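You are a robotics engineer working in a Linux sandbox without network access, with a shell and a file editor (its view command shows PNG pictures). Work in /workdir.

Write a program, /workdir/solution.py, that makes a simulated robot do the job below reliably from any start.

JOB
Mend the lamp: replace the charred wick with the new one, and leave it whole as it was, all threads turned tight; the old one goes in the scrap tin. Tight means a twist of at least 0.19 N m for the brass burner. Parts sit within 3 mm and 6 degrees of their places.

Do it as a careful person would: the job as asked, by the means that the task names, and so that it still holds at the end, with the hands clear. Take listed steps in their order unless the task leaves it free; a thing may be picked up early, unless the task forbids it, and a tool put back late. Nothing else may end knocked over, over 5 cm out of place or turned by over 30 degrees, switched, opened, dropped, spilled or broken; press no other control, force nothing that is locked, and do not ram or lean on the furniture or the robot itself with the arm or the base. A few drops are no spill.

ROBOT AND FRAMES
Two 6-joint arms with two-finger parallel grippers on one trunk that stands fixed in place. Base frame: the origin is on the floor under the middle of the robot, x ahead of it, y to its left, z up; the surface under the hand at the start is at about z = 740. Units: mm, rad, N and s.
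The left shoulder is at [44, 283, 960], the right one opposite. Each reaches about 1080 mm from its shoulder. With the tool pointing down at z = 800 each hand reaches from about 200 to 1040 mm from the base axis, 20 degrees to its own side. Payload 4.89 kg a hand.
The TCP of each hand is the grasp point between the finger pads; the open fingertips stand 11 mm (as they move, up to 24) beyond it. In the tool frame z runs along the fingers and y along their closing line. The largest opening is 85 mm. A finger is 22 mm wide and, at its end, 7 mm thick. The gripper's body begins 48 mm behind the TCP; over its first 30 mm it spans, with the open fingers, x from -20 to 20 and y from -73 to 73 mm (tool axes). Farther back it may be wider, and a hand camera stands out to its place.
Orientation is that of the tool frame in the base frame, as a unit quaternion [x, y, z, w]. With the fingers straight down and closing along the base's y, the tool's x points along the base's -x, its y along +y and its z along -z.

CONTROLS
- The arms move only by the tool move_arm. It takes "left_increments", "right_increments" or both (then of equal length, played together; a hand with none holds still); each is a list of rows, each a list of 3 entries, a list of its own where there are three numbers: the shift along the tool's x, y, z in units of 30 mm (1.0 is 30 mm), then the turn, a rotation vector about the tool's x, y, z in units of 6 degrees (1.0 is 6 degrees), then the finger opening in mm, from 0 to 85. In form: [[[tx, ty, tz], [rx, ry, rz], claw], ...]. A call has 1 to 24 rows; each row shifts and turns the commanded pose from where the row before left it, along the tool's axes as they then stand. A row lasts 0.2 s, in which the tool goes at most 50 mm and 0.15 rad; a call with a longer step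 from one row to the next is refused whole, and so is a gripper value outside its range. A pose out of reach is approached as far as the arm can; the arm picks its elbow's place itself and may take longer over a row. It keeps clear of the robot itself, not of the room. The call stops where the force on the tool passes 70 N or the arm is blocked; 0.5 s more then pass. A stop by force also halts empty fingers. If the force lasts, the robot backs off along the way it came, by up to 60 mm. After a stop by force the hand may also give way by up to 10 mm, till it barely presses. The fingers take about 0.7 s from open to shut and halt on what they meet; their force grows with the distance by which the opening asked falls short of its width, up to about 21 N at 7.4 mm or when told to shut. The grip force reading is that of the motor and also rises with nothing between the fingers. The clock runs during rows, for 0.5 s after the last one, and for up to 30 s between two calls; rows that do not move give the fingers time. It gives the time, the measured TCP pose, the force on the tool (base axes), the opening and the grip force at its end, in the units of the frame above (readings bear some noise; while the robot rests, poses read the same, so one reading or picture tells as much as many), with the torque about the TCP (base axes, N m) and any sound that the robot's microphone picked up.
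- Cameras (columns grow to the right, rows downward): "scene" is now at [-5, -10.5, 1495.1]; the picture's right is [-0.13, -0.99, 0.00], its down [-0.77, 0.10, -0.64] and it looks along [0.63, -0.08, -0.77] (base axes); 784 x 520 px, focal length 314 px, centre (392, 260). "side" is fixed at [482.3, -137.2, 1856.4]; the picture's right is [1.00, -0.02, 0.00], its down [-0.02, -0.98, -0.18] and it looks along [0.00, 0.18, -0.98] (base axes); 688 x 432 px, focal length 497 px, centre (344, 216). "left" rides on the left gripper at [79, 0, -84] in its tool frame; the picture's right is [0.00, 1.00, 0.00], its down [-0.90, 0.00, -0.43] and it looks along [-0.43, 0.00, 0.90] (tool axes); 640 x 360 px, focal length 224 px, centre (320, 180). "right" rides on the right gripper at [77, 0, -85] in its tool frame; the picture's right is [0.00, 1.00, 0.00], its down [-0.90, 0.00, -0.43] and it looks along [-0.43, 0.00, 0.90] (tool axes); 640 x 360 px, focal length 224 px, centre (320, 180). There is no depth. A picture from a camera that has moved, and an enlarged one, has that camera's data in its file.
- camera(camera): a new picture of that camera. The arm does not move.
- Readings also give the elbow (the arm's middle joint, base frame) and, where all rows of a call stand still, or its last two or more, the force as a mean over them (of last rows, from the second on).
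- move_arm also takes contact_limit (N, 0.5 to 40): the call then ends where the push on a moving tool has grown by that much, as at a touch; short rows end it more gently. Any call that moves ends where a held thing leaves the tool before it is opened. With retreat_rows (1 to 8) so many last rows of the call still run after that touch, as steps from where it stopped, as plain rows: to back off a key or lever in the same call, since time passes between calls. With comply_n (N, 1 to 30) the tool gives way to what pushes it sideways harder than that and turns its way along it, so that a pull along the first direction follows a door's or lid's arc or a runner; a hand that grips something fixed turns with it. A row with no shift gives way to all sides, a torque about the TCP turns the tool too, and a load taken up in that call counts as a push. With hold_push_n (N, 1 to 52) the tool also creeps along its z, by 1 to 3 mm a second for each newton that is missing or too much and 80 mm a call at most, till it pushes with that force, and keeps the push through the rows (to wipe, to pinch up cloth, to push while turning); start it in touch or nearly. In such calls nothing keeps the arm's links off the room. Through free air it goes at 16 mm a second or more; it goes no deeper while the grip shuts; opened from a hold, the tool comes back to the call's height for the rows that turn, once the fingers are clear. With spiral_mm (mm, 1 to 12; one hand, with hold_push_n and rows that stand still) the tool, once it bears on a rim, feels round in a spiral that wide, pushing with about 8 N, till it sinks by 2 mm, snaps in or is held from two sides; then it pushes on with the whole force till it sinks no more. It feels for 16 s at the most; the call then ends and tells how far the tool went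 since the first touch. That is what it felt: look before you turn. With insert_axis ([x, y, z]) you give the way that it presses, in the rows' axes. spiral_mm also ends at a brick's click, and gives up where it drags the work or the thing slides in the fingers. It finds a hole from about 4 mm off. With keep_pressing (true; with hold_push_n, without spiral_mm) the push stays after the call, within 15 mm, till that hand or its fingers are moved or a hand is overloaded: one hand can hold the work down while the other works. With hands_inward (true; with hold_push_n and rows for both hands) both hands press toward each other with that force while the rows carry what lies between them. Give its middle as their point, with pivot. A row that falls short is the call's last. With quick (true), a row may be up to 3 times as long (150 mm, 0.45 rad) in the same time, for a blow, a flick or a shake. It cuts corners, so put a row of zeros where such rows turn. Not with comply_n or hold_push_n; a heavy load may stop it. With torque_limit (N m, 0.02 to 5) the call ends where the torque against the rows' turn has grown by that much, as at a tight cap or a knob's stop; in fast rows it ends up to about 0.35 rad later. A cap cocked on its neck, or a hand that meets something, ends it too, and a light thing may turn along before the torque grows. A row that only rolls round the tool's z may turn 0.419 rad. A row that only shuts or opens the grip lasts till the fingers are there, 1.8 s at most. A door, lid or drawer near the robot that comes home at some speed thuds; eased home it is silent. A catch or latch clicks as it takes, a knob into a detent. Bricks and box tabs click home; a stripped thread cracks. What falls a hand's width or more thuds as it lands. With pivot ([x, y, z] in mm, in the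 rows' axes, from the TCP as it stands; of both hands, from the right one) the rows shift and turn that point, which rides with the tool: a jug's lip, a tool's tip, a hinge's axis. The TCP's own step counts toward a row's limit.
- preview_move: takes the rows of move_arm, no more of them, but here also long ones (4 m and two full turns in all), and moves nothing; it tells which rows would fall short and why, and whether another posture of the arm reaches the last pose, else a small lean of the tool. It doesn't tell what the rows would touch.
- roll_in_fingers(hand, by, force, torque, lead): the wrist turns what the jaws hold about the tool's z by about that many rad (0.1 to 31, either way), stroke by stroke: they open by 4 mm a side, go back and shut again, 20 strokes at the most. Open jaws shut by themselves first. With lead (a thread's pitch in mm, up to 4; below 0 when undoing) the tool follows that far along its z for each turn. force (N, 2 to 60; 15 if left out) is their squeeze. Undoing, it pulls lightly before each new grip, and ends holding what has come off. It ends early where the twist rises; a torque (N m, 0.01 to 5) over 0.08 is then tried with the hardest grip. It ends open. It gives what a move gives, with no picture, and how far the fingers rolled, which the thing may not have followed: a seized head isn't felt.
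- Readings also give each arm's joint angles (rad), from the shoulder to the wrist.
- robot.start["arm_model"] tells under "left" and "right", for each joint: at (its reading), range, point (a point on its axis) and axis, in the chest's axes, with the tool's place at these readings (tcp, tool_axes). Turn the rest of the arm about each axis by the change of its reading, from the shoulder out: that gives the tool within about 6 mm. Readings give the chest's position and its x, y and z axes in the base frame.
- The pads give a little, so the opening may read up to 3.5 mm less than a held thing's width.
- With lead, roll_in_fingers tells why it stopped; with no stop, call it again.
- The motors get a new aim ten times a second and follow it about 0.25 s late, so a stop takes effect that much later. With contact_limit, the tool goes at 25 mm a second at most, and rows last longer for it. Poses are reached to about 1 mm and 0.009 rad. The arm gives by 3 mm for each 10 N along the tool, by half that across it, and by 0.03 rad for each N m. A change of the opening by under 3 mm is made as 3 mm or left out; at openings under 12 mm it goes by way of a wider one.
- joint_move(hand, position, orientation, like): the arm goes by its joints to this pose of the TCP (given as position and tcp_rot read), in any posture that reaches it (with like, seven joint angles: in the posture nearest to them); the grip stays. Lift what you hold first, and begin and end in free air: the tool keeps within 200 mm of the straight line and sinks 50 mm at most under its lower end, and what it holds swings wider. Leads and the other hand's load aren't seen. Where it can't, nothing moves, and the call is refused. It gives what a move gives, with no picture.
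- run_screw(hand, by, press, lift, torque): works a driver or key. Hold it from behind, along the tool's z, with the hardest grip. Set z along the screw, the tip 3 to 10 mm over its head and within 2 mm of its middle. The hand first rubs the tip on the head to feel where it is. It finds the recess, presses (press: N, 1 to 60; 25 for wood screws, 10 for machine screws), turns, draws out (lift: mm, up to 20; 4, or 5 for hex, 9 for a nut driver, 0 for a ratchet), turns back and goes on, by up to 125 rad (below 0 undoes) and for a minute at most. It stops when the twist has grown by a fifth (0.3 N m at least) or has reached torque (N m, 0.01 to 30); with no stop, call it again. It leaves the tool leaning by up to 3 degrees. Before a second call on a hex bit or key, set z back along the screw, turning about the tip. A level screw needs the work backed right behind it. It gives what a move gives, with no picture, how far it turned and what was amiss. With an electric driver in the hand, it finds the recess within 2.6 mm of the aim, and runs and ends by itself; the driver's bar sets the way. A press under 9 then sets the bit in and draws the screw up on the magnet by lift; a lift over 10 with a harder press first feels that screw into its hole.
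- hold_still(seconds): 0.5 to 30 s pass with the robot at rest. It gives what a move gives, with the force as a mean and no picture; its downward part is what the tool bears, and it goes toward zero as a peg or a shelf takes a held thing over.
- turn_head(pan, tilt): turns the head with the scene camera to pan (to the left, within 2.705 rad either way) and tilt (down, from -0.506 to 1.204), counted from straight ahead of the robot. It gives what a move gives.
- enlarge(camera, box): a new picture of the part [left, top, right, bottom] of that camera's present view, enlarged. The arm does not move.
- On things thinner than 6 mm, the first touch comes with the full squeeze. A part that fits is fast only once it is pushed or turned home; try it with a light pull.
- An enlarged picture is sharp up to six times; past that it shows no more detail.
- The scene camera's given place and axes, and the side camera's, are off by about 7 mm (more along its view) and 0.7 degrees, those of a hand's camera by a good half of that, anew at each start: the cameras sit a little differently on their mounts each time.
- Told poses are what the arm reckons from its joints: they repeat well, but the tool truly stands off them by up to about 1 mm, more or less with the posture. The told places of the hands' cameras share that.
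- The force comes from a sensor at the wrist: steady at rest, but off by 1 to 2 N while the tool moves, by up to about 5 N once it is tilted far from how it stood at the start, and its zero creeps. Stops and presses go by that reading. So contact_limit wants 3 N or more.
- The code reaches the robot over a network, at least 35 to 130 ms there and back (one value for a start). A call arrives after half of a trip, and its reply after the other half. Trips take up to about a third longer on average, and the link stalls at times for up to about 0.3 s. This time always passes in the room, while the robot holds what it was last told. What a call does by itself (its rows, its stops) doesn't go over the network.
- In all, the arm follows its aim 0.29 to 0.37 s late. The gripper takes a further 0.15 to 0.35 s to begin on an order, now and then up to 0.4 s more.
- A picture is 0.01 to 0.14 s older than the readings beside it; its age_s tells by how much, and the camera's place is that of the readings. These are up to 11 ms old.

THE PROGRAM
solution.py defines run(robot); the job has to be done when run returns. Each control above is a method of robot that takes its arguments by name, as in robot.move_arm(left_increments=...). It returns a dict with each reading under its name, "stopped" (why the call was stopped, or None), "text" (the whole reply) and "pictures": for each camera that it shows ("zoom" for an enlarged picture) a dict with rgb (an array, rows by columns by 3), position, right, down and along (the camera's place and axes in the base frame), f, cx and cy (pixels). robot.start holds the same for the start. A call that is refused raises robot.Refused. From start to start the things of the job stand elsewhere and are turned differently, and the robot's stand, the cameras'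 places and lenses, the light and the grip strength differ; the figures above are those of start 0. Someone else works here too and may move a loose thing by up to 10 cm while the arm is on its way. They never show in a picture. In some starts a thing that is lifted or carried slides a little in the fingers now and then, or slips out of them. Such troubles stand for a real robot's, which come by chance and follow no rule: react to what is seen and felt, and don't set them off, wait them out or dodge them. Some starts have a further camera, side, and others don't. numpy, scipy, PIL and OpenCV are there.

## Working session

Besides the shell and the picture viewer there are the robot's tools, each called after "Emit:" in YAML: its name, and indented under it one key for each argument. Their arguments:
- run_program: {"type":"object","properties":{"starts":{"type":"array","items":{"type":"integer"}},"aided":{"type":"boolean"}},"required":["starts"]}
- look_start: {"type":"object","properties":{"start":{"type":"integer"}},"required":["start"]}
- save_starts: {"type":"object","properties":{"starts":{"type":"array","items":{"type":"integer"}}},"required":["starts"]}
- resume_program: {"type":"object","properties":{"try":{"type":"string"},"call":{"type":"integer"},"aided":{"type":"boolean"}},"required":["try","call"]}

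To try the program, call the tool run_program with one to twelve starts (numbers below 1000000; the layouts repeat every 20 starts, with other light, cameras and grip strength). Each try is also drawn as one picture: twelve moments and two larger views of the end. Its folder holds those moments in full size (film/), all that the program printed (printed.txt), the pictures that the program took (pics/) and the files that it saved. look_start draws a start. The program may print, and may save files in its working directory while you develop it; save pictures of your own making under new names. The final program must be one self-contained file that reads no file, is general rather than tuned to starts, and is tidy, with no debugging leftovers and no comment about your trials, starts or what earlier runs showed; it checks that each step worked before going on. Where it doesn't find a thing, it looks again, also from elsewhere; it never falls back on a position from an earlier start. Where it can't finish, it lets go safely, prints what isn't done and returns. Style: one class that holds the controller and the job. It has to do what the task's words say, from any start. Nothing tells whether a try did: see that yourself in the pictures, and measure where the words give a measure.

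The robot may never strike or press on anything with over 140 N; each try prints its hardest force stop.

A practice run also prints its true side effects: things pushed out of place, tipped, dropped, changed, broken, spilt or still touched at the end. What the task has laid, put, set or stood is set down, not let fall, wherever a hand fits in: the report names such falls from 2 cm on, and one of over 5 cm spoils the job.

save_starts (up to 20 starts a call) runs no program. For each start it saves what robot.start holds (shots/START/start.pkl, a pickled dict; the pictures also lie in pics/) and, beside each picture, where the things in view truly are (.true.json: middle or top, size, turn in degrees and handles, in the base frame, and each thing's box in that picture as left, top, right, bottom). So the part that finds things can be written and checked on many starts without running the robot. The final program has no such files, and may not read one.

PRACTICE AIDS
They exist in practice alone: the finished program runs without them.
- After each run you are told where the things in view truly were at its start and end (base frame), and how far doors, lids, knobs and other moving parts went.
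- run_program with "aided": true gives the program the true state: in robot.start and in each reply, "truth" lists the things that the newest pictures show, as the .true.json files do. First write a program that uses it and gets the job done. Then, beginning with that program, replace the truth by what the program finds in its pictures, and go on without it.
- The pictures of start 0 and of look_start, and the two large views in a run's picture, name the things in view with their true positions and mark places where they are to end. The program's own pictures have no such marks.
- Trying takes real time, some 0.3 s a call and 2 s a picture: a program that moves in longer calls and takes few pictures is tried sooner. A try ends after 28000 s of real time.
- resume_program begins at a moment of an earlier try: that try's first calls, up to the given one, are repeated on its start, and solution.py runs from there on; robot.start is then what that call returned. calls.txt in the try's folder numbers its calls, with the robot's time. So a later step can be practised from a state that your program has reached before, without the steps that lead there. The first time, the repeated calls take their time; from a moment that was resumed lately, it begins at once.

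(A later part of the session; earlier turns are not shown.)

View /workdir/tmp/a.png

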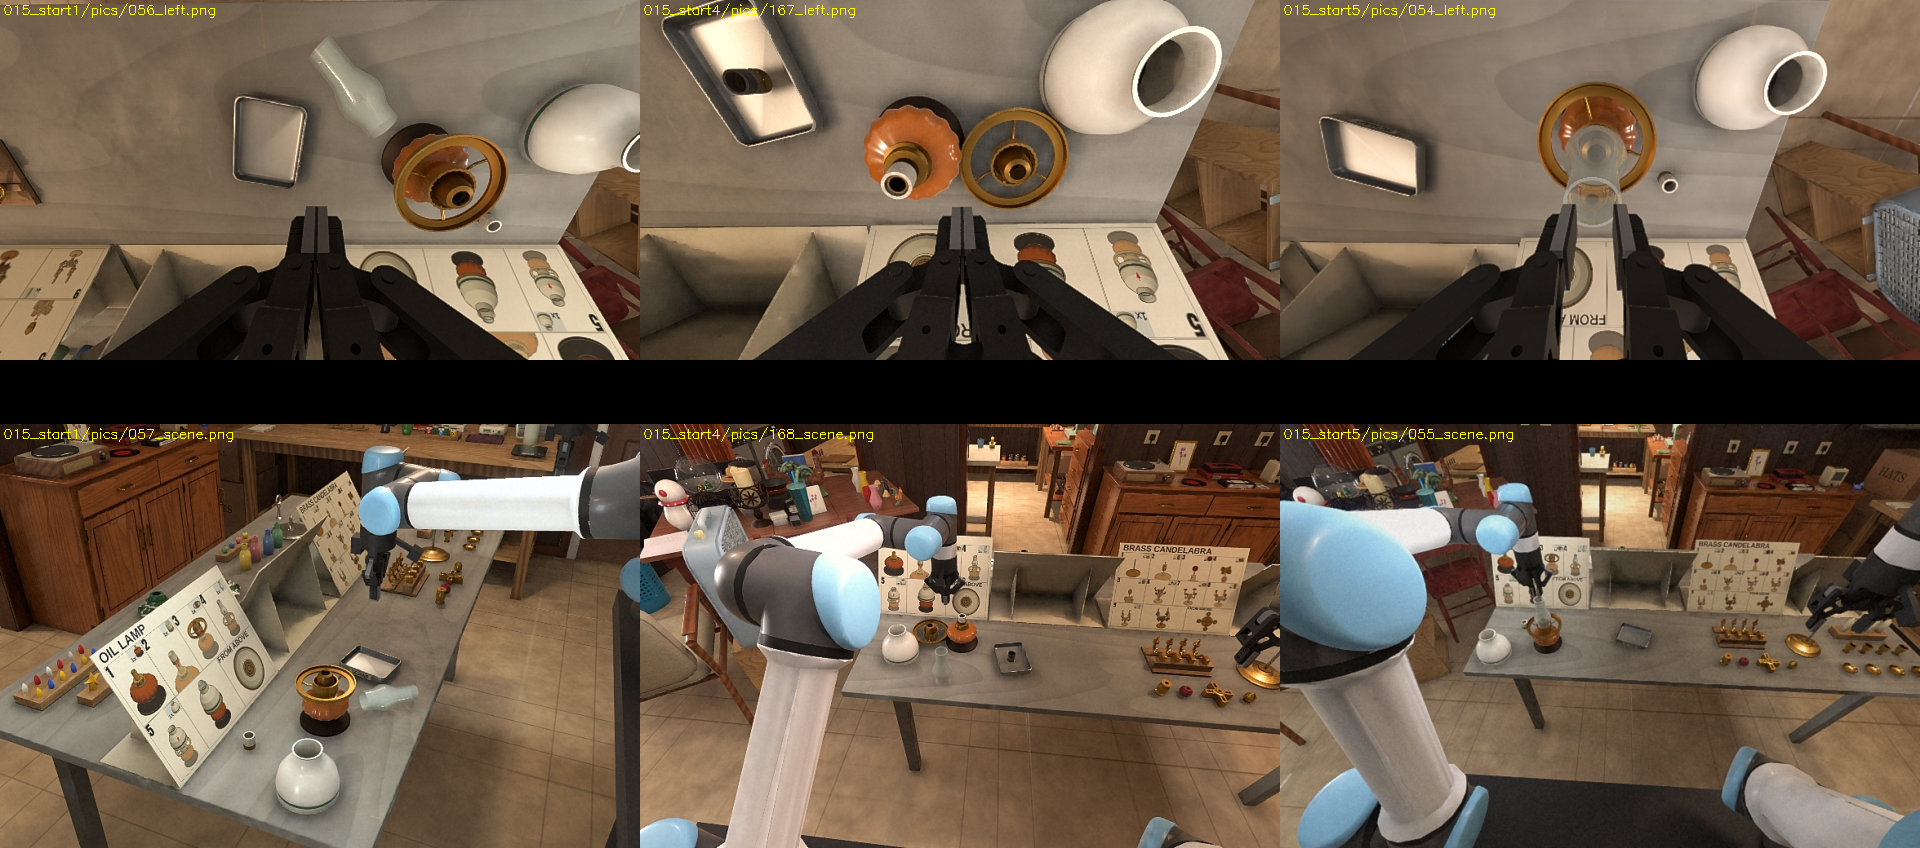

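```bash
cd /workdir; wc tmp/head.py tmp/body.py tmp/debug.py; cat tmp/head.py
```

```text
  368  2243 16702 tmp/head.py
  559  3166 28770 tmp/body.py
   84   653  5583 tmp/debug.py
 1011  6062 51055 total
"""Mend an oil lamp: take it apart, change its wick and put it together again.

Lengths are in mm and angles in rad, in the robot's base frame unless said otherwise.
The lamp's parts are solids of revolution; they are found by fitting their outlines
to the edges in the pictures of the hand cameras.
"""
from types import SimpleNamespace as Record

import cv2
import numpy as np
from scipy.ndimage import gaussian_filter1d
from scipy.optimize import least_squares
from scipy.spatial.transform import Rotation

UP = np.array([0.0, 0.0, 1.0])
HANDS = {"left": 1.0, "right": -1.0}
TABLE = 740.0            # height of the table top
BACKDROP = 270.0         # height of the leaflets that stand along its back
CLUTTER = 80.0           # height allowed for anything else on it
PITCH = 2.0              # of the burner's thread
THREAD_TURN = 4 * np.pi  # from the start of that thread till it is tight
TIGHT = 0.31             # N m, well over what is asked and under what turns the font along
PINCH = 14.0             # how far beyond the TCP the pads bear on a part
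FINGERTIP = 25.0         # how far beyond the TCP the fingers reach at most

# The arm: upper arm and forearm together, the wrist's offset and link, and the tool.
ARM_SPAN, WRIST_OFFSET, WRIST_LINK, TOOL_LENGTH = 817.0, 127.0, 100.0, 242.0
YAWS = np.radians(np.arange(-90, 91, 15))
LEANS = np.radians([0, 8, 15, 22])

# The hand as spheres in the tool frame: x, y, z, radius.
HAND_BODY = np.array([
    (0, 30, 5, 14), (0, -30, 5, 14), (0, 40, -30, 16), (0, -40, -30, 16),
    (0, 55, -65, 22), (0, -55, -65, 22), (0, 0, -90, 42), (0, 0, -150, 45),
    (0, 0, -242, 60), (80, 0, -100, 36)], float)

# A map of the table top.
CELL = 4.0
CELLS = np.stack(np.meshgrid(np.arange(200, 1200, CELL), np.arange(-800, 800, CELL), [TABLE],
                             indexing="ij"), -1)[:, :, 0]


# ---------------------------------------------------------------- the things of the job

def solid(name, height, radius, rings, profile, **handling):
    """A round thing: rings are (radius, level, half the arc that shows, in degrees),
    profile is its side as (radius, level) corners."""
    return Record(name=name, height=height, radius=radius, rings=rings,
                  sides=list(zip(profile[:-1], profile[1:])), base=None, axis=UP, **handling)


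def whole_lamp():
    return solid("lamp", 221, 64, [(28, 203, 180), (17.8, 221, 120), (64.2, 104, 90), (56, 2, 60)],
                 [(60, 104), (60, 123), (54, 151), (39, 171), (27.5, 180)])


def font():
    return solid("font", 115, 56, [(6.8, 115, 180), (19.1, 87, 110), (23, 76, 80)], [])


def wick(name, width):
    return solid(name, 30, 12.6, [(12.25, 30, 180), (9.5, 30, 180), (12.6, 10, 70), (12.6, 0, 70)],
                 [(12.4, 0), (12.3, 30)], seat=87, play=1.0, grip=37, width=width, opening=48)


def burner():
    return solid("burner", 49, 64.2,
                 [(9.0, 49, 180), (14.6, 47, 180), (50.8, 17, 180), (62, 26, 180), (64.4, 26, 180)],
                 [], seat=78, play=1.5, grip=38.4, width=54.2, opening=68)


def chimney():
    return solid("chimney", 130, 30, [(17.8, 130, 180), (15.75, 130, 180), (29.8, 45, 80), (22.5, 0, 45)],
                 [(17.7, 88), (17.7, 128)], seat=91, play=2.0, grip=114, width=34.1, opening=60)


def shade():
    return solid("shade", 105, 60, [(28.03, 105, 180), (24.88, 105, 180), (60.5, 25, 75)],
                 [(60.5, 25), (54.5, 53), (39, 73), (27.5, 82)],
                 seat=98, play=2.0, grip=103, width=53.6, opening=80)


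def scrap_tin():
    return solid("tin", 22, 82, [(82, 22, 180)], [], half=np.array([64.0, 49.0]), floor=4.0)


# ---------------------------------------------------------------- geometry

def length(v):
    return np.linalg.norm(v, axis=-1)


def unit(v):
    return v / np.maximum(length(v), 1e-9)[..., None]


def turn_by(vector):
    return Rotation.from_rotvec(vector).as_matrix()


def turn_of(matrix):
    return Rotation.from_matrix(matrix).as_rotvec()


def at_height(point, z):
    return np.array([point[0], point[1], z], float)


def tool_down(yaw, lean=0.0):
    """The tool pointing down, with its camera behind it and its tip leaning toward yaw."""
    return turn_by(yaw * UP) @ np.diag([-1.0, 1.0, -1.0]) @ turn_by([0, -lean, 0])


def yaw_of(rotation):
    return np.arctan2(-rotation[0, 1], rotation[1, 1])


def grip_pose(part, base, yaw, lean=0.0):
    """The tool's pose for holding a part that stands upright at base."""
    rotation = tool_down(yaw, lean)
    return base + (part.grip - PINCH + 11 * np.sin(lean)) * UP - PINCH * rotation[:, 2], rotation


def waypoints(start, goal, step, turn):
    """Poses from start to goal; the yaw never passes the wrist's end stop."""
    yaws = yaw_of(start[1]), yaw_of(goal[1])
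    first, last = (turn_by(-yaw * UP) @ pose[1] for yaw, pose in zip(yaws, (start, goal)))
    shift, spin, tilt = goal[0] - start[0], yaws[1] - yaws[0], turn_of(first.T @ last)
    count = int(np.ceil(max(length(shift) / step, (abs(spin) + length(tilt)) / turn, 1)))

    def shares(size, least):
        # The arm ignores very small steps, so a small change is made in fewer rows.
        steps = np.clip(size // least, 1, count)
        return np.ceil(np.arange(count + 1) * steps / count) / steps

    return [(start[0] + a * shift, turn_by((yaws[0] + b * spin) * UP) @ first @ turn_by(c * tilt))
            for a, b, c in zip(shares(length(shift), 0.15), shares(abs(spin), 0.01), shares(length(tilt), 0.01))]


def grid(centre, half, step):
    ticks = np.arange(-int(half / step), int(half / step) + 1) * step
    return centre + np.stack(np.meshgrid(ticks, ticks, [0.0]), -1).reshape(-1, 3)


def peaks(places, values, apart, count):
    """The best places, no two of them closer than apart."""
    values = np.array(values, float)
    for _ in range(count):
        if len(values) and np.isfinite(values.max()):
            best = places[values.argmax()]
            values[length(places - best) < apart] = -np.inf
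            yield best


# ---------------------------------------------------------------- pictures

def make_view(picture, mount):
    axes = np.column_stack([picture[key] for key in ("right", "down", "along")])
    view = Record(image=np.sqrt(picture["rgb"].astype(np.float32) / 255), fields={},
                  f=picture["f"], centre=np.array([picture["cx"], picture["cy"]]) - 0.5,
                  told=(np.array(picture["position"], float), turn_by(turn_of(axes))))
    return remount(view, mount)


def remount(view, mount):
    """Correct the told pose of the camera by mount: a shift and a turn in its own axes."""
    position, axes = view.told
    view.position, view.axes = position + axes @ mount[:3], axes @ turn_by(mount[3:])
    return view


def project(view, points):
    local = (points - view.position) @ view.axes
    return view.centre + view.f * local[..., :2] / np.maximum(local[..., 2:], 1.0)


def in_frame(view, pixels, margin=2.0):
    size = np.array(view.image.shape[1::-1])
    return ((pixels > margin) & (pixels < size - 1 - margin)).all(-1)


def sample(image, pixels, border=cv2.BORDER_REPLICATE):
    flat = pixels.reshape(-1, 2).astype(np.float32)
    block = np.resize(flat, (-(-len(flat) // 1024), 1024, 2))
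    values = cv2.remap(image, block, None, cv2.INTER_LINEAR, borderMode=border)
    return values.reshape(-1, image.shape[2])[:len(flat)].reshape(*pixels.shape[:-1], -1)


def slopes(image):
    return [cv2.Sobel(image, cv2.CV_32F, *order) / 8 for order in ((1, 0), (0, 1))]


def edge_field(view, blur):
    """The direction of the edges as a doubled angle, spread over blur pixels."""
    level = round(2 * np.log2(max(blur, 0.5)))
    if level not in view.fields:
        blur = 2 ** (level / 2)
        fine = float(np.clip(blur / 2, 0.7, 2.0))
        gx, gy = slopes(fine * cv2.GaussianBlur(view.image, (0, 0), fine))
        xx, yy, xy = (gx * gx).sum(-1), (gy * gy).sum(-1), (gx * gy).sum(-1)
        field = np.dstack([xx - yy, 2 * xy]) / (xx + yy + 0.012 ** 2)[..., None]
        view.fields[level] = cv2.GaussianBlur(field, (0, 0), blur)
    return view.fields[level]


def outline(shape, bases, axes, eye, count):
    """Points on the edges of a shape, their tangents and whether they show, for many poses."""
    height = ((eye - bases) * axes).sum(-1)[:, None]
    aside = eye - bases - height * axes
    distance = length(aside)[:, None] + 1e-6
    ones = np.ones((len(bases), 1))
    pieces = []
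    for radius, level, arc in shape.rings:
        n = max(4, int(count * arc / 180))
        angle = ones * np.radians(arc) * ((np.arange(n) + 0.5) * 2 / n - 1)
        pieces.append((np.tile([radius, level, 0, 0, 1], (n, 1)), angle, np.isfinite(angle)))
    for (r0, z0), (r1, z1) in shape.sides:
        n = max(2, int(count * np.hypot(r1 - r0, z1 - z0) / (4 * shape.radius)))
        rows = [r0, z0, r1 - r0, z1 - z0, 0] + np.outer((np.arange(n) + 0.5) / n, [r1 - r0, z1 - z0, 0, 0, 0])
        cosine = (rows[:, 0] - (rows[:, 1] - height) * (r1 - r0) / (z1 - z0)) / distance
        for sign in (1, -1):
            pieces.append((rows, sign * np.arccos(np.clip(cosine, -1, 1)), np.abs(cosine) < 0.95))
    rows, angles, shown = zip(*pieces)
    radius, level, out, up, around = np.vstack(rows).T[..., None]
    angle = np.hstack(angles)[..., None]
    toward = unit(aside + [1e-6, 0, 0])[:, None]
    across = np.cross(axes[:, None], toward)
    outward = np.cos(angle) * toward + np.sin(angle) * across
    sideways = np.cos(angle) * across - np.sin(angle) * toward
    points = bases[:, None] + radius * outward + level * axes[:, None]
    return points, unit(out * outward + up * axes[:, None] + around * sideways), np.hstack(shown)


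def agreement(view, points, tangents, shown, tolerance):
    """How well edges run along the given points, from -1 to 1, for many poses."""
    pixels = project(view, points)
    u, v = np.moveaxis(unit(project(view, points + 0.1 * tangents) - pixels), -1, 0)
    blur = tolerance * view.f / np.median(length(points[:, 0] - view.position))
    field = sample(edge_field(view, blur), pixels, cv2.BORDER_CONSTANT)
    match = field[..., 0] * (v * v - u * u) - field[..., 1] * 2 * u * v
    return (match * shown).sum(-1) / np.maximum(shown.sum(-1), 1)


def score(shape, view, bases, axes, tolerance, count=24):
    axes = np.broadcast_to(axes, bases.shape)
    return np.concatenate([
        agreement(view, *outline(shape, bases[k:k + 3000], axes[k:k + 3000], view.position, count), tolerance)
        for k in range(0, len(bases), 3000)])


def match_edges(shape, view, base, axis, reach):
    """For each point of the outline the nearest clear edge: its pixel, its normal, if there is one."""
    points, tangents, shown = (x[0] for x in outline(shape, base[None], axis[None], view.position, 72))
    pixels = project(view, points)
    along = unit(project(view, points + 0.1 * tangents) - pixels)
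    normal = along[:, ::-1] * [1, -1]
    span = max(2.0, reach * view.f / np.median(length(points - view.position)))
    steps = np.arange(-np.ceil(span) - 3, np.ceil(span) + 3.1, 0.5)
    lines = pixels[:, None] + steps[:, None] * normal[:, None]
    strip = np.mean([sample(view.image, lines + k * along[:, None]) for k in range(-2, 3)], 0)
    slope = 2 * length(gaussian_filter1d(strip, 2.0, axis=1, order=1, mode="nearest"))
    inner = slope[:, 1:-1]
    merit = ((inner >= slope[:, :-2]) & (inner > slope[:, 2:]) & (np.abs(steps[1:-1]) <= span)) \
        * np.minimum(inner, 0.05) * np.exp(-(steps[1:-1] / span) ** 2)
    best = merit.argmax(1) + 1
    before, top, after = (slope[np.arange(len(best)), best + k] for k in (-1, 0, 1))
    shift = steps[best] + 0.25 * (before - after) / np.minimum(before - 2 * top + after, -1e-9)
    found = shown & (merit.max(1) > 0) & (top > 0.007) & in_frame(view, pixels, span)
    return pixels + np.where(found, shift, 0)[:, None] * normal, normal, found


def misfit(shape, view, base, axis, edges):
    """How far the matched edges lie off the outline, in mm."""
    points = outline(shape, base[None], axis[None], view.position, 72)[0][0]
    pixels, normal, found = edges
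    return (((project(view, points) - pixels) * normal).sum(-1) * length(points - view.position) / view.f)[found]


def posed(shape, base, axis, changes):
    """Poses after changes: three shifts, and two tilts about the shape's top."""
    side = unit(np.cross(axis, [1.0, 0, 0] if abs(axis[0]) < 0.9 else [0, 1.0, 0]))
    axes = unit(axis + changes[:, 3:4] * np.cross(side, axis) + changes[:, 4:5] * side)
    return base + changes[:, :3] + shape.height * (axis - axes), axes


def fit(shape, view, base, axis, aside, rise=0.0, tilt=0.0):
    """The pose within the given bounds that suits the picture best, and how well it does."""
    spread = np.array([aside, aside, rise, tilt, tilt], float)
    lever = np.array([1, 1, 1] + [max(shape.height, shape.radius) / 2] * 2)
    random = np.random.default_rng(0)
    step = 0.3
    while (count := np.prod(np.maximum(spread * lever / step, 1))) > 4000:
        step *= 1.2
    changes = np.vstack([np.zeros(5), random.uniform(-1, 1, (int(count) + 200, 5)) * spread])
    while True:
        best = changes[np.argsort(-score(shape, view, *posed(shape, base, axis, changes), step))[:24]]
        if step <= 0.3:
            break
        jitter = random.normal(size=(24, 24, 5)) * np.minimum(0.7 * step / lever, spread / 2)
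        jitter[:, 0] = 0
        changes = np.clip((best[:, None] + jitter).reshape(-1, 5), -spread, spread)
        step *= 0.75

    def pose(share):
        return [x[0] for x in posed(shape, base, axis, share[None] * spread)]

    share = best[0] / np.maximum(spread, 1e-9)
    for reach in (0.8, 0.6):
        edges = match_edges(shape, view, *pose(share), reach)
        share = least_squares(lambda s: np.r_[misfit(shape, view, *pose(s), edges) / 0.15, s],
                              share, loss="soft_l1", max_nfev=12).x
    base, axis = pose(share)
    return Record(base=base, axis=axis, quality=score(shape, view, base[None], axis, 0.3, 72)[0])


def fit_mount(shape, views, base):
    """The error of a camera's mount, and the place of an upright shape that all its views show."""
    fits = [fit(shape, view, base, UP, 14, 10) for view in views]
    good = [(view, found.base) for view, found in zip(views, fits) if found.quality > 0.45]
    if len(good) < 4:
        return None
    views, bases = zip(*good)
    state = np.r_[np.zeros(6), base[:2]]
    for reach in (0.8, 0.6):
        edges = [match_edges(shape, view, place, UP, reach) for view, place in zip(views, bases)]

        def errors(x):
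            place = at_height(x[6:], base[2])
            return np.concatenate([x[:3] / 3, x[3:6] / 0.007] + [
                misfit(shape, remount(view, x[:6]), place, UP, e) / 0.15 for view, e in zip(views, edges)])

        state = least_squares(errors, state, loss="soft_l1", x_scale=[1, 1, 1, 0.003, 0.003, 0.003, 1, 1]).x
        typical = 0.15 * np.median(np.abs(errors(state)))
        bases = [at_height(state[6:], base[2])] * len(views)
    return (state[:6], bases[0]) if typical < 0.2 else None


def tin_score(tin, view, places, tolerance):
    """How well the tin's rim, turned as suits best, matches at each place."""
    run, ends = np.linspace(-0.8, 0.8, 7), np.ones(7)
    rim = np.vstack([np.c_[run, ends], np.c_[run, -ends], np.c_[ends, run], np.c_[-ends, run]]) * tin.half
    along = np.repeat(np.eye(2), 14, 0)
    shown = np.ones((len(places), len(rim)), bool)
    turns = (turn_by(yaw * UP)[:, :2].T for yaw in np.arange(0, np.pi, tolerance / 30))
    return np.max([agreement(view, places[:, None] + rim @ turn + tin.height * UP, along @ turn, shown, tolerance)
                   for turn in turns], 0)


def disc(radius):
    size = 2 * round(radius / CELL) + 1
    return cv2.getStructuringElement(cv2.MORPH_ELLIPSE, (size, size))


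def bare_table(view, near):
    """The cells of the map that show the bare top on which near stands."""
    pixels = project(view, CELLS)
    top = sample(cv2.GaussianBlur(view.image, (0, 0), 0.8), pixels)
    light = 2 * np.log(cv2.GaussianBlur(top, (0, 0), 1.0) + 0.05)
    smooth = (np.hypot(*slopes(light.mean(-1))) < 0.04) & in_frame(view, pixels) \
        & (np.hypot(*slopes(light[..., 0] - light[..., 2])) < 0.02)
    count, labels = cv2.connectedComponents(cv2.erode(np.uint8(smooth), disc(8)), connectivity=4)
    distance = length(CELLS[..., :2] - near[:2])
    votes = np.bincount(labels[(distance > 60) & (distance < 100)], minlength=count)
    votes[0] = 0
    keep = (votes > 0.3 * votes.max()) & (np.bincount(labels.ravel()) * CELL ** 2 > 150 ** 2)
    return cv2.dilate(np.uint8(keep[labels]), disc(12)) > 0
```

```bash
cd /workdir; sed -n 1,420p tmp/body.py
```

```text
# ---------------------------------------------------------------- the controller and the job

class LampMender:
    """Takes the lamp apart, changes the wick and builds the lamp up again, with one hand at a time."""

    def __init__(self, robot):
        self.robot = robot
        self.reading = robot.start
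        self.aim = {hand: self.measured(hand) for hand in HANDS}
        self.claw = {hand: 85.0 for hand in HANDS}
        self.mount = {}      # for each hand, the measured error of its camera's mount
        self.hand = None     # the hand at work
        self.load = None     # what it holds, with its pose in the tool frame
        self.font, self.tin = font(), scrap_tin()
        self.old_wick, self.new_wick = wick("charred wick", 23.7), wick("new wick", 25.2)
        self.burner, self.chimney, self.shade = burner(), chimney(), shade()
        self.stack = [self.old_wick, self.burner, self.chimney, self.shade]
        self.things = [self.font, self.tin, self.new_wick] + self.stack
        self.bare = self.top = np.zeros(CELLS.shape[:2], bool)
        self.wall = None

    # ------------------------------------------------------------ the job

    def mend(self):
        steps = [
            ("find the lamp", self.find_lamp),
            ("find the new wick and the tin", lambda: self.scan([self.new_wick, self.tin])),
            ("take off the shade", lambda: self.bring(self.shade, self.set_aside)),
            ("take off the chimney", lambda: self.bring(self.chimney, self.set_aside)),
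            ("unscrew the burner", lambda: self.bring(self.burner, self.set_aside)),
            ("put the charred wick in the tin", lambda: self.bring(self.old_wick, self.put_in_tin)),
            ("fit the new wick", lambda: self.bring(self.new_wick, self.put_on_lamp)),
            ("screw the burner tight", lambda: self.bring(self.burner, self.put_on_lamp)),
            ("put on the chimney", lambda: self.bring(self.chimney, self.put_on_lamp)),
            ("put on the shade", lambda: self.bring(self.shade, self.put_on_lamp)),
        ]
        try:
            while steps:
                steps[0][1]()
                steps.pop(0)
            print("The lamp is mended.")
        except (RuntimeError, self.robot.Refused) as trouble:
            print(f"Stopped: {trouble}. Not done: {'; '.join(name for name, _ in steps)}.")
        self.withdraw()

    def bring(self, part, put):
        """Pick a part up and hand it to put, until that has worked."""
        for _ in range(6):
            if put == self.set_aside:
                goal = self.parking_spot(part, [self.hand])
            else:
                goal = self.tin.base if put == self.put_in_tin else self.seat(part)
            grasp = self.plan(part, goal)
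            relay = grasp is None
            if relay:
                goal = self.parking_spot(part, HANDS)
                grasp = self.plan(part, goal)
            if grasp is None:
                raise RuntimeError(f"no hand can get at the {part.name}")
            if not self.pick(part, *grasp):
                continue
            if relay:
                self.set_aside(goal)
            elif put(goal):
                return
            if self.load:
                self.set_aside(self.parking_spot(part, [self.hand]))
        raise RuntimeError(f"could not bring the {part.name} to its place")

    def withdraw(self):
        if self.hand:
            position, rotation = self.aim[self.hand]
            self.travel(self.within_reach(at_height(position, TABLE + 340), rotation), rotation)

    # ------------------------------------------------------------ picking and placing

    def pick(self, part, hand, yaw, lean):
        """Take a part and lift it clear; tells whether it is in the hand."""
        self.use(hand)
        planned = part.base
        hover = (part.height - part.grip + FINGERTIP + 30) * UP
        position, rotation = grip_pose(part, part.base, yaw, lean)
        self.travel(position + hover, rotation, part.opening)
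        if not self.sight(part):
            self.scan([part])
            return False
        position, rotation = grip_pose(part, part.base, yaw, lean)
        if length(part.base - planned) > 2:
            self.move(position + hover)
        if not (self.move(position, step=5, contact_limit=5) and self.sight(part, 8)):
            self.move(position + hover)
            return False
        if length(grip_pose(part, part.base, yaw, lean)[0] - position) > 1:
            position = grip_pose(part, part.base, yaw, lean)[0]
            self.move(position)
        if abs(self.grip(0) - part.width) > 4 or not self.sight(part, 8):
            self.grip(part.opening)
            self.move(position + hover)
            return False
        if part is self.burner and self.mounted(part):
            self.unscrew()
        self.take_over(part, lean)
        lifted = self.move(at_height(self.aim[hand][0], self.travel_height(part)), step=12)
        return self.still_held() and lifted

    def take_over(self, part, lean):
        """Note that the part now rides with the hand."""
        position, rotation = self.measured(self.hand)
        self.load = Record(part=part, lean=lean, base=(part.base - position) @ rotation, axis=part.axis @ rotation)
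        self.stack = [other for other in self.stack if other is not part]

    def still_held(self):
        part = self.load.part
        if abs(self.sensed("gripper_width") - part.width) < 4:
            return True
        raise RuntimeError(f"the {part.name} slipped out")

    def check_load(self):
        """See how the part sits in the fingers now."""
        load, part = self.load, self.load.part
        position, rotation = self.measured(self.hand)
        base, axis = position + rotation @ load.base, rotation @ load.axis
        found = fit(part, self.close_up(part, base, axis, 12), base, axis, 10, 12, 0.2)
        if found.quality > 0.35:
            load.base, load.axis = (found.base - position) @ rotation, found.axis @ rotation

    def pose_for(self, base, yaw):
        """The tool's pose at which the held part stands upright at base."""
        rotation = tool_down(yaw, self.load.lean)
        rotation = turn_by(np.cross(rotation @ self.load.axis, UP)) @ rotation
        return base - rotation @ self.load.base, rotation

    def release_yaw(self, goal):
        """The best yaw for setting the held part down at goal, if there is any."""
        yaws = self.wall.yaw + YAWS
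        costs = self.grip_costs(self.hand, self.load.part, goal, self.load.lean) \
            + np.abs(yaws - yaw_of(self.aim[self.hand][1]))
        return yaws[costs.argmin()] if np.isfinite(costs.min()) else None

    def lower(self, base, yaw, overlap=0.0):
        """Lower the held part till it stands at base; overlap is how high it may meet something."""
        part = self.load.part
        entry = base + (overlap + 8) * UP
        self.travel(*self.pose_for(entry + 6 * UP, yaw))
        for x, y in ((0, 0), (0, 0), (1, 0), (-1, 0), (0, 1), (0, -1)):
            self.still_held()
            self.check_load()
            nudge = turn_by(yaw * UP) @ [x, y, 0] * part.play
            self.move(*self.pose_for(entry + nudge, yaw), rest=0)
            position = self.pose_for(base + nudge, yaw)[0]
            if overlap < 50 or self.move(position + 14 * UP, step=5, rest=0, contact_limit=4):
                self.move(position - 6 * UP, step=2.5, rest=0, contact_limit=6 if overlap else 4)
            self.still_held()
            if self.measured(self.hand)[0][2] < position[2] + 2:
                part.base, part.axis = base, UP
                return True
            self.move(self.pose_for(entry + nudge, yaw)[0], step=12)
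        return False

    def let_go(self):
        """Open, draw the fingers up off the part and see how it stands."""
        part, self.load = self.load.part, None
        self.grip(part.opening)
        self.move(self.aim[self.hand][0] + (part.height - part.grip + FINGERTIP + 30) * UP, step=12)
        return fit(part, self.close_up(part, part.base, UP, 10), part.base, UP, 6, 6, 0.12)

    def set_aside(self, spot):
        yaw = self.release_yaw(spot)
        if yaw is None or not self.lower(spot, yaw):
            raise RuntimeError(f"could not set the {self.load.part.name} down")
        return self.let_go().quality > 0.35

    def put_in_tin(self, goal):
        for _ in range(3):
            yaw = self.release_yaw(self.tin.base)
            if yaw is None:
                return False
            self.travel(*self.pose_for(self.tin.base + 130 * UP, yaw))
            if self.sight(self.tin):
                return self.lower(self.tin.base + self.tin.floor * UP, yaw, 12) and self.let_go().quality > 0.2
            self.scan([self.tin])
        return False

    def put_on_lamp(self, goal):
        part = self.load.part
        below = self.burner if self.mounted(self.burner) else self.font
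        for _ in range(3):
            yaw = self.release_yaw(self.seat(part))
            if yaw is None:
                return False
            self.look_past_load(self.seat(part), yaw)
            if not self.sight(below):
                self.scan([below])
                continue
            seat = self.seat(part)
            rest = seat + (part is self.burner) * PITCH * THREAD_TURN / (2 * np.pi) * UP
            highest = max(thing.base[2] + thing.height for thing in [self.font] + self.stack)
            if not self.lower(rest, yaw, highest - rest[2]):
                continue
            if part is self.burner:
                self.screw_in()
            found = self.let_go()
            self.stack.append(part)
            return found.quality > 0.35 and length(found.base - seat) < 3 and length(found.axis - UP) < 0.08
        return False

    def look_past_load(self, goal, yaw):
        """Go to where the camera sees the goal beside the held part."""
        part = self.load.part
        position, rotation = self.pose_for(goal, yaw)
        position = at_height(position, self.travel_height(part))
        sides = [position + sign * min(160, 2.5 * part.radius + 5) * rotation[:, 1] for sign in (1, -1)]
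        best = max(sides, key=lambda p: min(self.spare_reach(self.hand, p, rotation),
                                            self.wall_gap(p) - part.radius, 30) - 0.01 * length(p - self.aim[self.hand][0]))
        self.travel(self.within_reach(best, rotation), rotation)

    # ------------------------------------------------------------ the thread

    def stroke(self):
        """The least and the greatest yaw between which the hand can turn on the burner."""
        yaws = self.wall.yaw + YAWS
        free = np.isfinite(self.grip_costs(self.hand, self.burner, self.seat(self.burner), 0.0))
        low = high = int(np.abs(yaws - yaw_of(self.aim[self.hand][1])).argmin())
        while low > 0 and free[low - 1]:
            low -= 1
        while high < len(yaws) - 1 and free[high + 1]:
            high += 1
        if high - low < 2:
            raise RuntimeError("there is no room to turn the burner")
        return yaws[low], yaws[high]

    def regrip(self, yaw):
        """Take a new hold on the burner at this yaw; gives the torque that reads as none."""
        self.grip(self.burner.opening)
        self.move(*grip_pose(self.burner, self.burner.base, yaw), turn=0.4, rest=1)
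        zero = self.sensed("ft_torque")[2]
        if abs(self.grip(0) - self.burner.width) > 4:
            raise RuntimeError("the burner is not between the fingers")
        return zero

    def roll(self, angle, **limits):
        """Turn the held burner, following its thread; gives the angle turned."""
        position, rotation = self.aim[self.hand]
        seat, base = self.seat(self.burner)[2], self.burner.base

        def rise(turned):
            return np.clip(base[2] + PITCH * turned / (2 * np.pi), seat, seat + PITCH * THREAD_TURN / (2 * np.pi)) - base[2]

        self.move(position + rise(angle) * UP, turn_by(angle * UP) @ rotation, rest=0, **limits)
        turned = yaw_of(self.aim[self.hand][1]) - yaw_of(rotation)
        self.burner.base = base + rise(turned) * UP
        return turned

    def unscrew(self):
        """Undo the burner, stroke by stroke, and end holding it once a light pull lifts it."""
        low, high = self.stroke()
        turned = 0.0
        while turned < 2.5 * THREAD_TURN:
            self.regrip(low)
            turned += self.roll(high - low, turn=0.3 if turned else 0.15)
            if turned > THREAD_TURN + 0.4:
                position = self.aim[self.hand][0]
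                if self.move(position + 4 * UP, step=1, rest=0, contact_limit=6):
                    self.burner.base = self.burner.base + 4 * UP
                    return
                self.move(position)
        raise RuntimeError("the burner does not come off")

    def screw_in(self):
        """Run the burner down its thread, then tighten it in small steps by the measured twist."""
        low, high = self.stroke()
        zero = self.sensed("ft_torque")[2]
        turned, snug = 0.0, False
        while turned < 2 * THREAD_TURN:
            if not snug:
                pace = 0.3 if turned + high - low < THREAD_TURN - 0.7 else 0.13
                turned -= self.roll(low - yaw_of(self.aim[self.hand][1]), turn=pace, torque_limit=0.12)
                snug = bool(self.reading["stopped"])
            while snug and yaw_of(self.aim[self.hand][1]) > low + 0.04:
                turned -= self.roll(-0.04)
                if self.sensed("ft_torque")[2] - zero > TIGHT:
                    if turned < THREAD_TURN - np.pi:
                        raise RuntimeError("the burner binds on its thread")
                    self.roll(-0.05)
                    self.burner.base = self.seat(self.burner)
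                    return
            zero = self.regrip(high)
        raise RuntimeError("the burner does not get tight")

    # ------------------------------------------------------------ looking

    def picture(self):
        mount = self.mount.get(self.hand, np.zeros(6))
        return make_view(self.robot.camera(camera=self.hand)["pictures"][self.hand], mount)

    def close_up(self, thing, base, axis, margin):
        """A view from the working hand, enlarged to show a thing at this pose with a margin round it."""
        hand, start = self.hand, self.robot.start
        mount = self.mount.get(hand, np.zeros(6))
        view = make_view(start["pictures"][hand], mount)
        (p0, r0), (p1, r1) = self.measured(hand, start), self.measured(hand)
        view.position, view.axes = p1 + r1 @ r0.T @ (view.position - p0), r1 @ r0.T @ view.axes
        points = outline(thing, base[None], axis[None], view.position, 24)[0][0]
        pixels, size = project(view, points), np.array(view.image.shape[1::-1])
        border = margin * view.f / length(points - view.position).mean()
        half = np.clip(np.ptp(pixels, axis=0) / 2 + border, 30, size / 2)
        centre = np.clip((pixels.min(0) + pixels.max(0)) / 2, half, size - half)
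        box = np.r_[centre - half, centre + half].astype(int).tolist()
        return make_view(self.robot.enlarge(camera=hand, box=box)["pictures"]["zoom"], mount)

    def mounted(self, part):
        return part is self.font or any(part is other for other in self.stack)

    def seat(self, part):
        return self.font.base + part.seat * UP

    def note(self, thing, base):
        """Remember where a thing stands; all parts of the lamp go together."""
        if self.mounted(thing):
            self.font.base = at_height(base, TABLE)
            for part in self.stack:
                part.base = self.seat(part)
        thing.base = base

    def sight(self, thing, aside=15, near=None):
        """Measure where a thing stands, near where it was or near a given place; tells whether it is there."""
        near = thing.base if near is None else near
        view = self.close_up(thing, near, UP, aside + 4)
        if thing is self.tin:
            places = grid(near, aside + 20, 2.5)
            values = tin_score(thing, view, places, 1.5)
            found = Record(base=places[values.argmax()], quality=values.max())
        else:
            found = fit(thing, view, near, UP, aside)
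        if found.quality < 0.35:
            return False
        self.note(thing, found.base)
        return True

    def find_lamp(self):
        """Find the lamp in the first pictures, or else in new ones, and measure it from close by."""
        lamp, places = whole_lamp(), grid(np.array([700.0, 0.0, TABLE]), 480, 8)
        views = [make_view(picture, np.zeros(6)) for picture in self.robot.start["pictures"].values()]
        for attempt in range(3):
            values = sum(score(lamp, view, places, UP, 5, 16) for view in views)
            for place in peaks(places, values, 80, 2):
                self.note(self.font, place)
                self.use(min(HANDS, key=lambda hand: length(place - self.shoulder(hand))))
                self.travel(self.within_reach(place + 320 * UP, tool_down(0.0)), tool_down(0.0))
                if self.sight(self.shade, 50) and self.calibrate():
                    return
            views = []
            for hand, side in HANDS.items():
                self.use(hand)
                self.travel(np.array([500.0 + 120 * attempt, side * 150, TABLE + 390]), tool_down(0.0))
                views.append(self.picture())
        raise RuntimeError("the lamp is not to be seen")

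    def calibrate(self):
        """Measure how the working hand's camera sits, by looking at the lamp's top from five sides."""
        part = ([self.font] + self.stack)[-1]
        rim = solid(part.name, part.height, 30, part.rings[:2], [])
        top = part.base + part.height * UP
        level = max(self.travel_height(), top[2] + 75)
        views = []
        for yaw, offset in ((-1.4, (0, 0, 10)), (0, (0, 0, 10)), (1.4, (0, 0, 10)), (0, (0, 70, 0)), (0, (-60, 0, 70))):
            self.travel(self.within_reach(at_height(top, level) + offset, tool_down(yaw)), tool_down(yaw))
            views.append(self.close_up(rim, part.base, UP, 16))
        result = fit_mount(rim, views, part.base)
        if result:
            self.mount[self.hand] = result[0]
            self.note(part, result[1])
        return bool(result)

    def scan(self, missing):
        """Look over the table from several sides, to map its bare top and find the missing things."""
        side, facing = HANDS[self.hand], tool_down(0.0, self.load.lean if self.load else 0.0)
        centre = at_height(self.font.base, TABLE + 390)
        bare = np.zeros_like(self.bare)
        for count, (back, aside) in enumerate(((60, 170), (70, -130), (170, 20), (0, 290), (0, -280)), 1):
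            self.travel(self.within_reach(centre + [-back, side * aside, 0], facing), facing)
            view = self.picture()
            if not self.load:
                bare |= bare_table(view, self.font.base)
                self.map_table(bare)
            missing = [thing for thing in missing if not self.search(thing, view)]
            if not missing and (count > 1 or self.load):
                return
        raise RuntimeError("cannot find the " + " or the ".join(thing.name for thing in missing))

    def search(self, thing, view):
        """Look closely at the places on the table that look most like the thing."""
        if thing is self.tin:
            places = CELLS[::2, ::2][self.top[::2, ::2]]
            values = tin_score(thing, view, places, 4)
        else:
            places = CELLS[self.top] + (thing.base[2] - TABLE if self.mounted(thing) else 0) * UP
            values = score(thing, view, places, UP, 2, 12)
        return any(self.sight(thing, 10, place) for place in peaks(places, values, 30, 3))

    def map_table(self, bare):
        """Take the table's outline from its bare cells; the leaflets stand along its far side."""
        self.bare = bare.copy()
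        corners = np.argwhere(bare | self.top)[:, ::-1].astype(np.int32)
        if len(corners) < 100:
            raise RuntimeError("cannot make out the table top")
        hull = cv2.convexHull(corners)
        self.top = cv2.fillConvexPoly(np.zeros(bare.shape, np.uint8), hull, 1) > 0
        yaws = np.radians(np.arange(-70, 70, 0.5))
        normals = np.c_[np.cos(yaws), np.sin(yaws), 0 * yaws]
        depths = CELLS[hull[:, 0, 1], hull[:, 0, 0]] @ normals.T
        best = np.ptp(depths, axis=0).argmin()
        self.wall = Record(yaw=yaws[best], normal=normals[best], depth=depths[:, best].max())

    # ------------------------------------------------------------ planning

    def shoulder(self, hand):
        return np.add(self.robot.start["chest position"], self.robot.start["arm_model"][hand]["point"][0])

    def spare_reach(self, hand, position, rotation):
```

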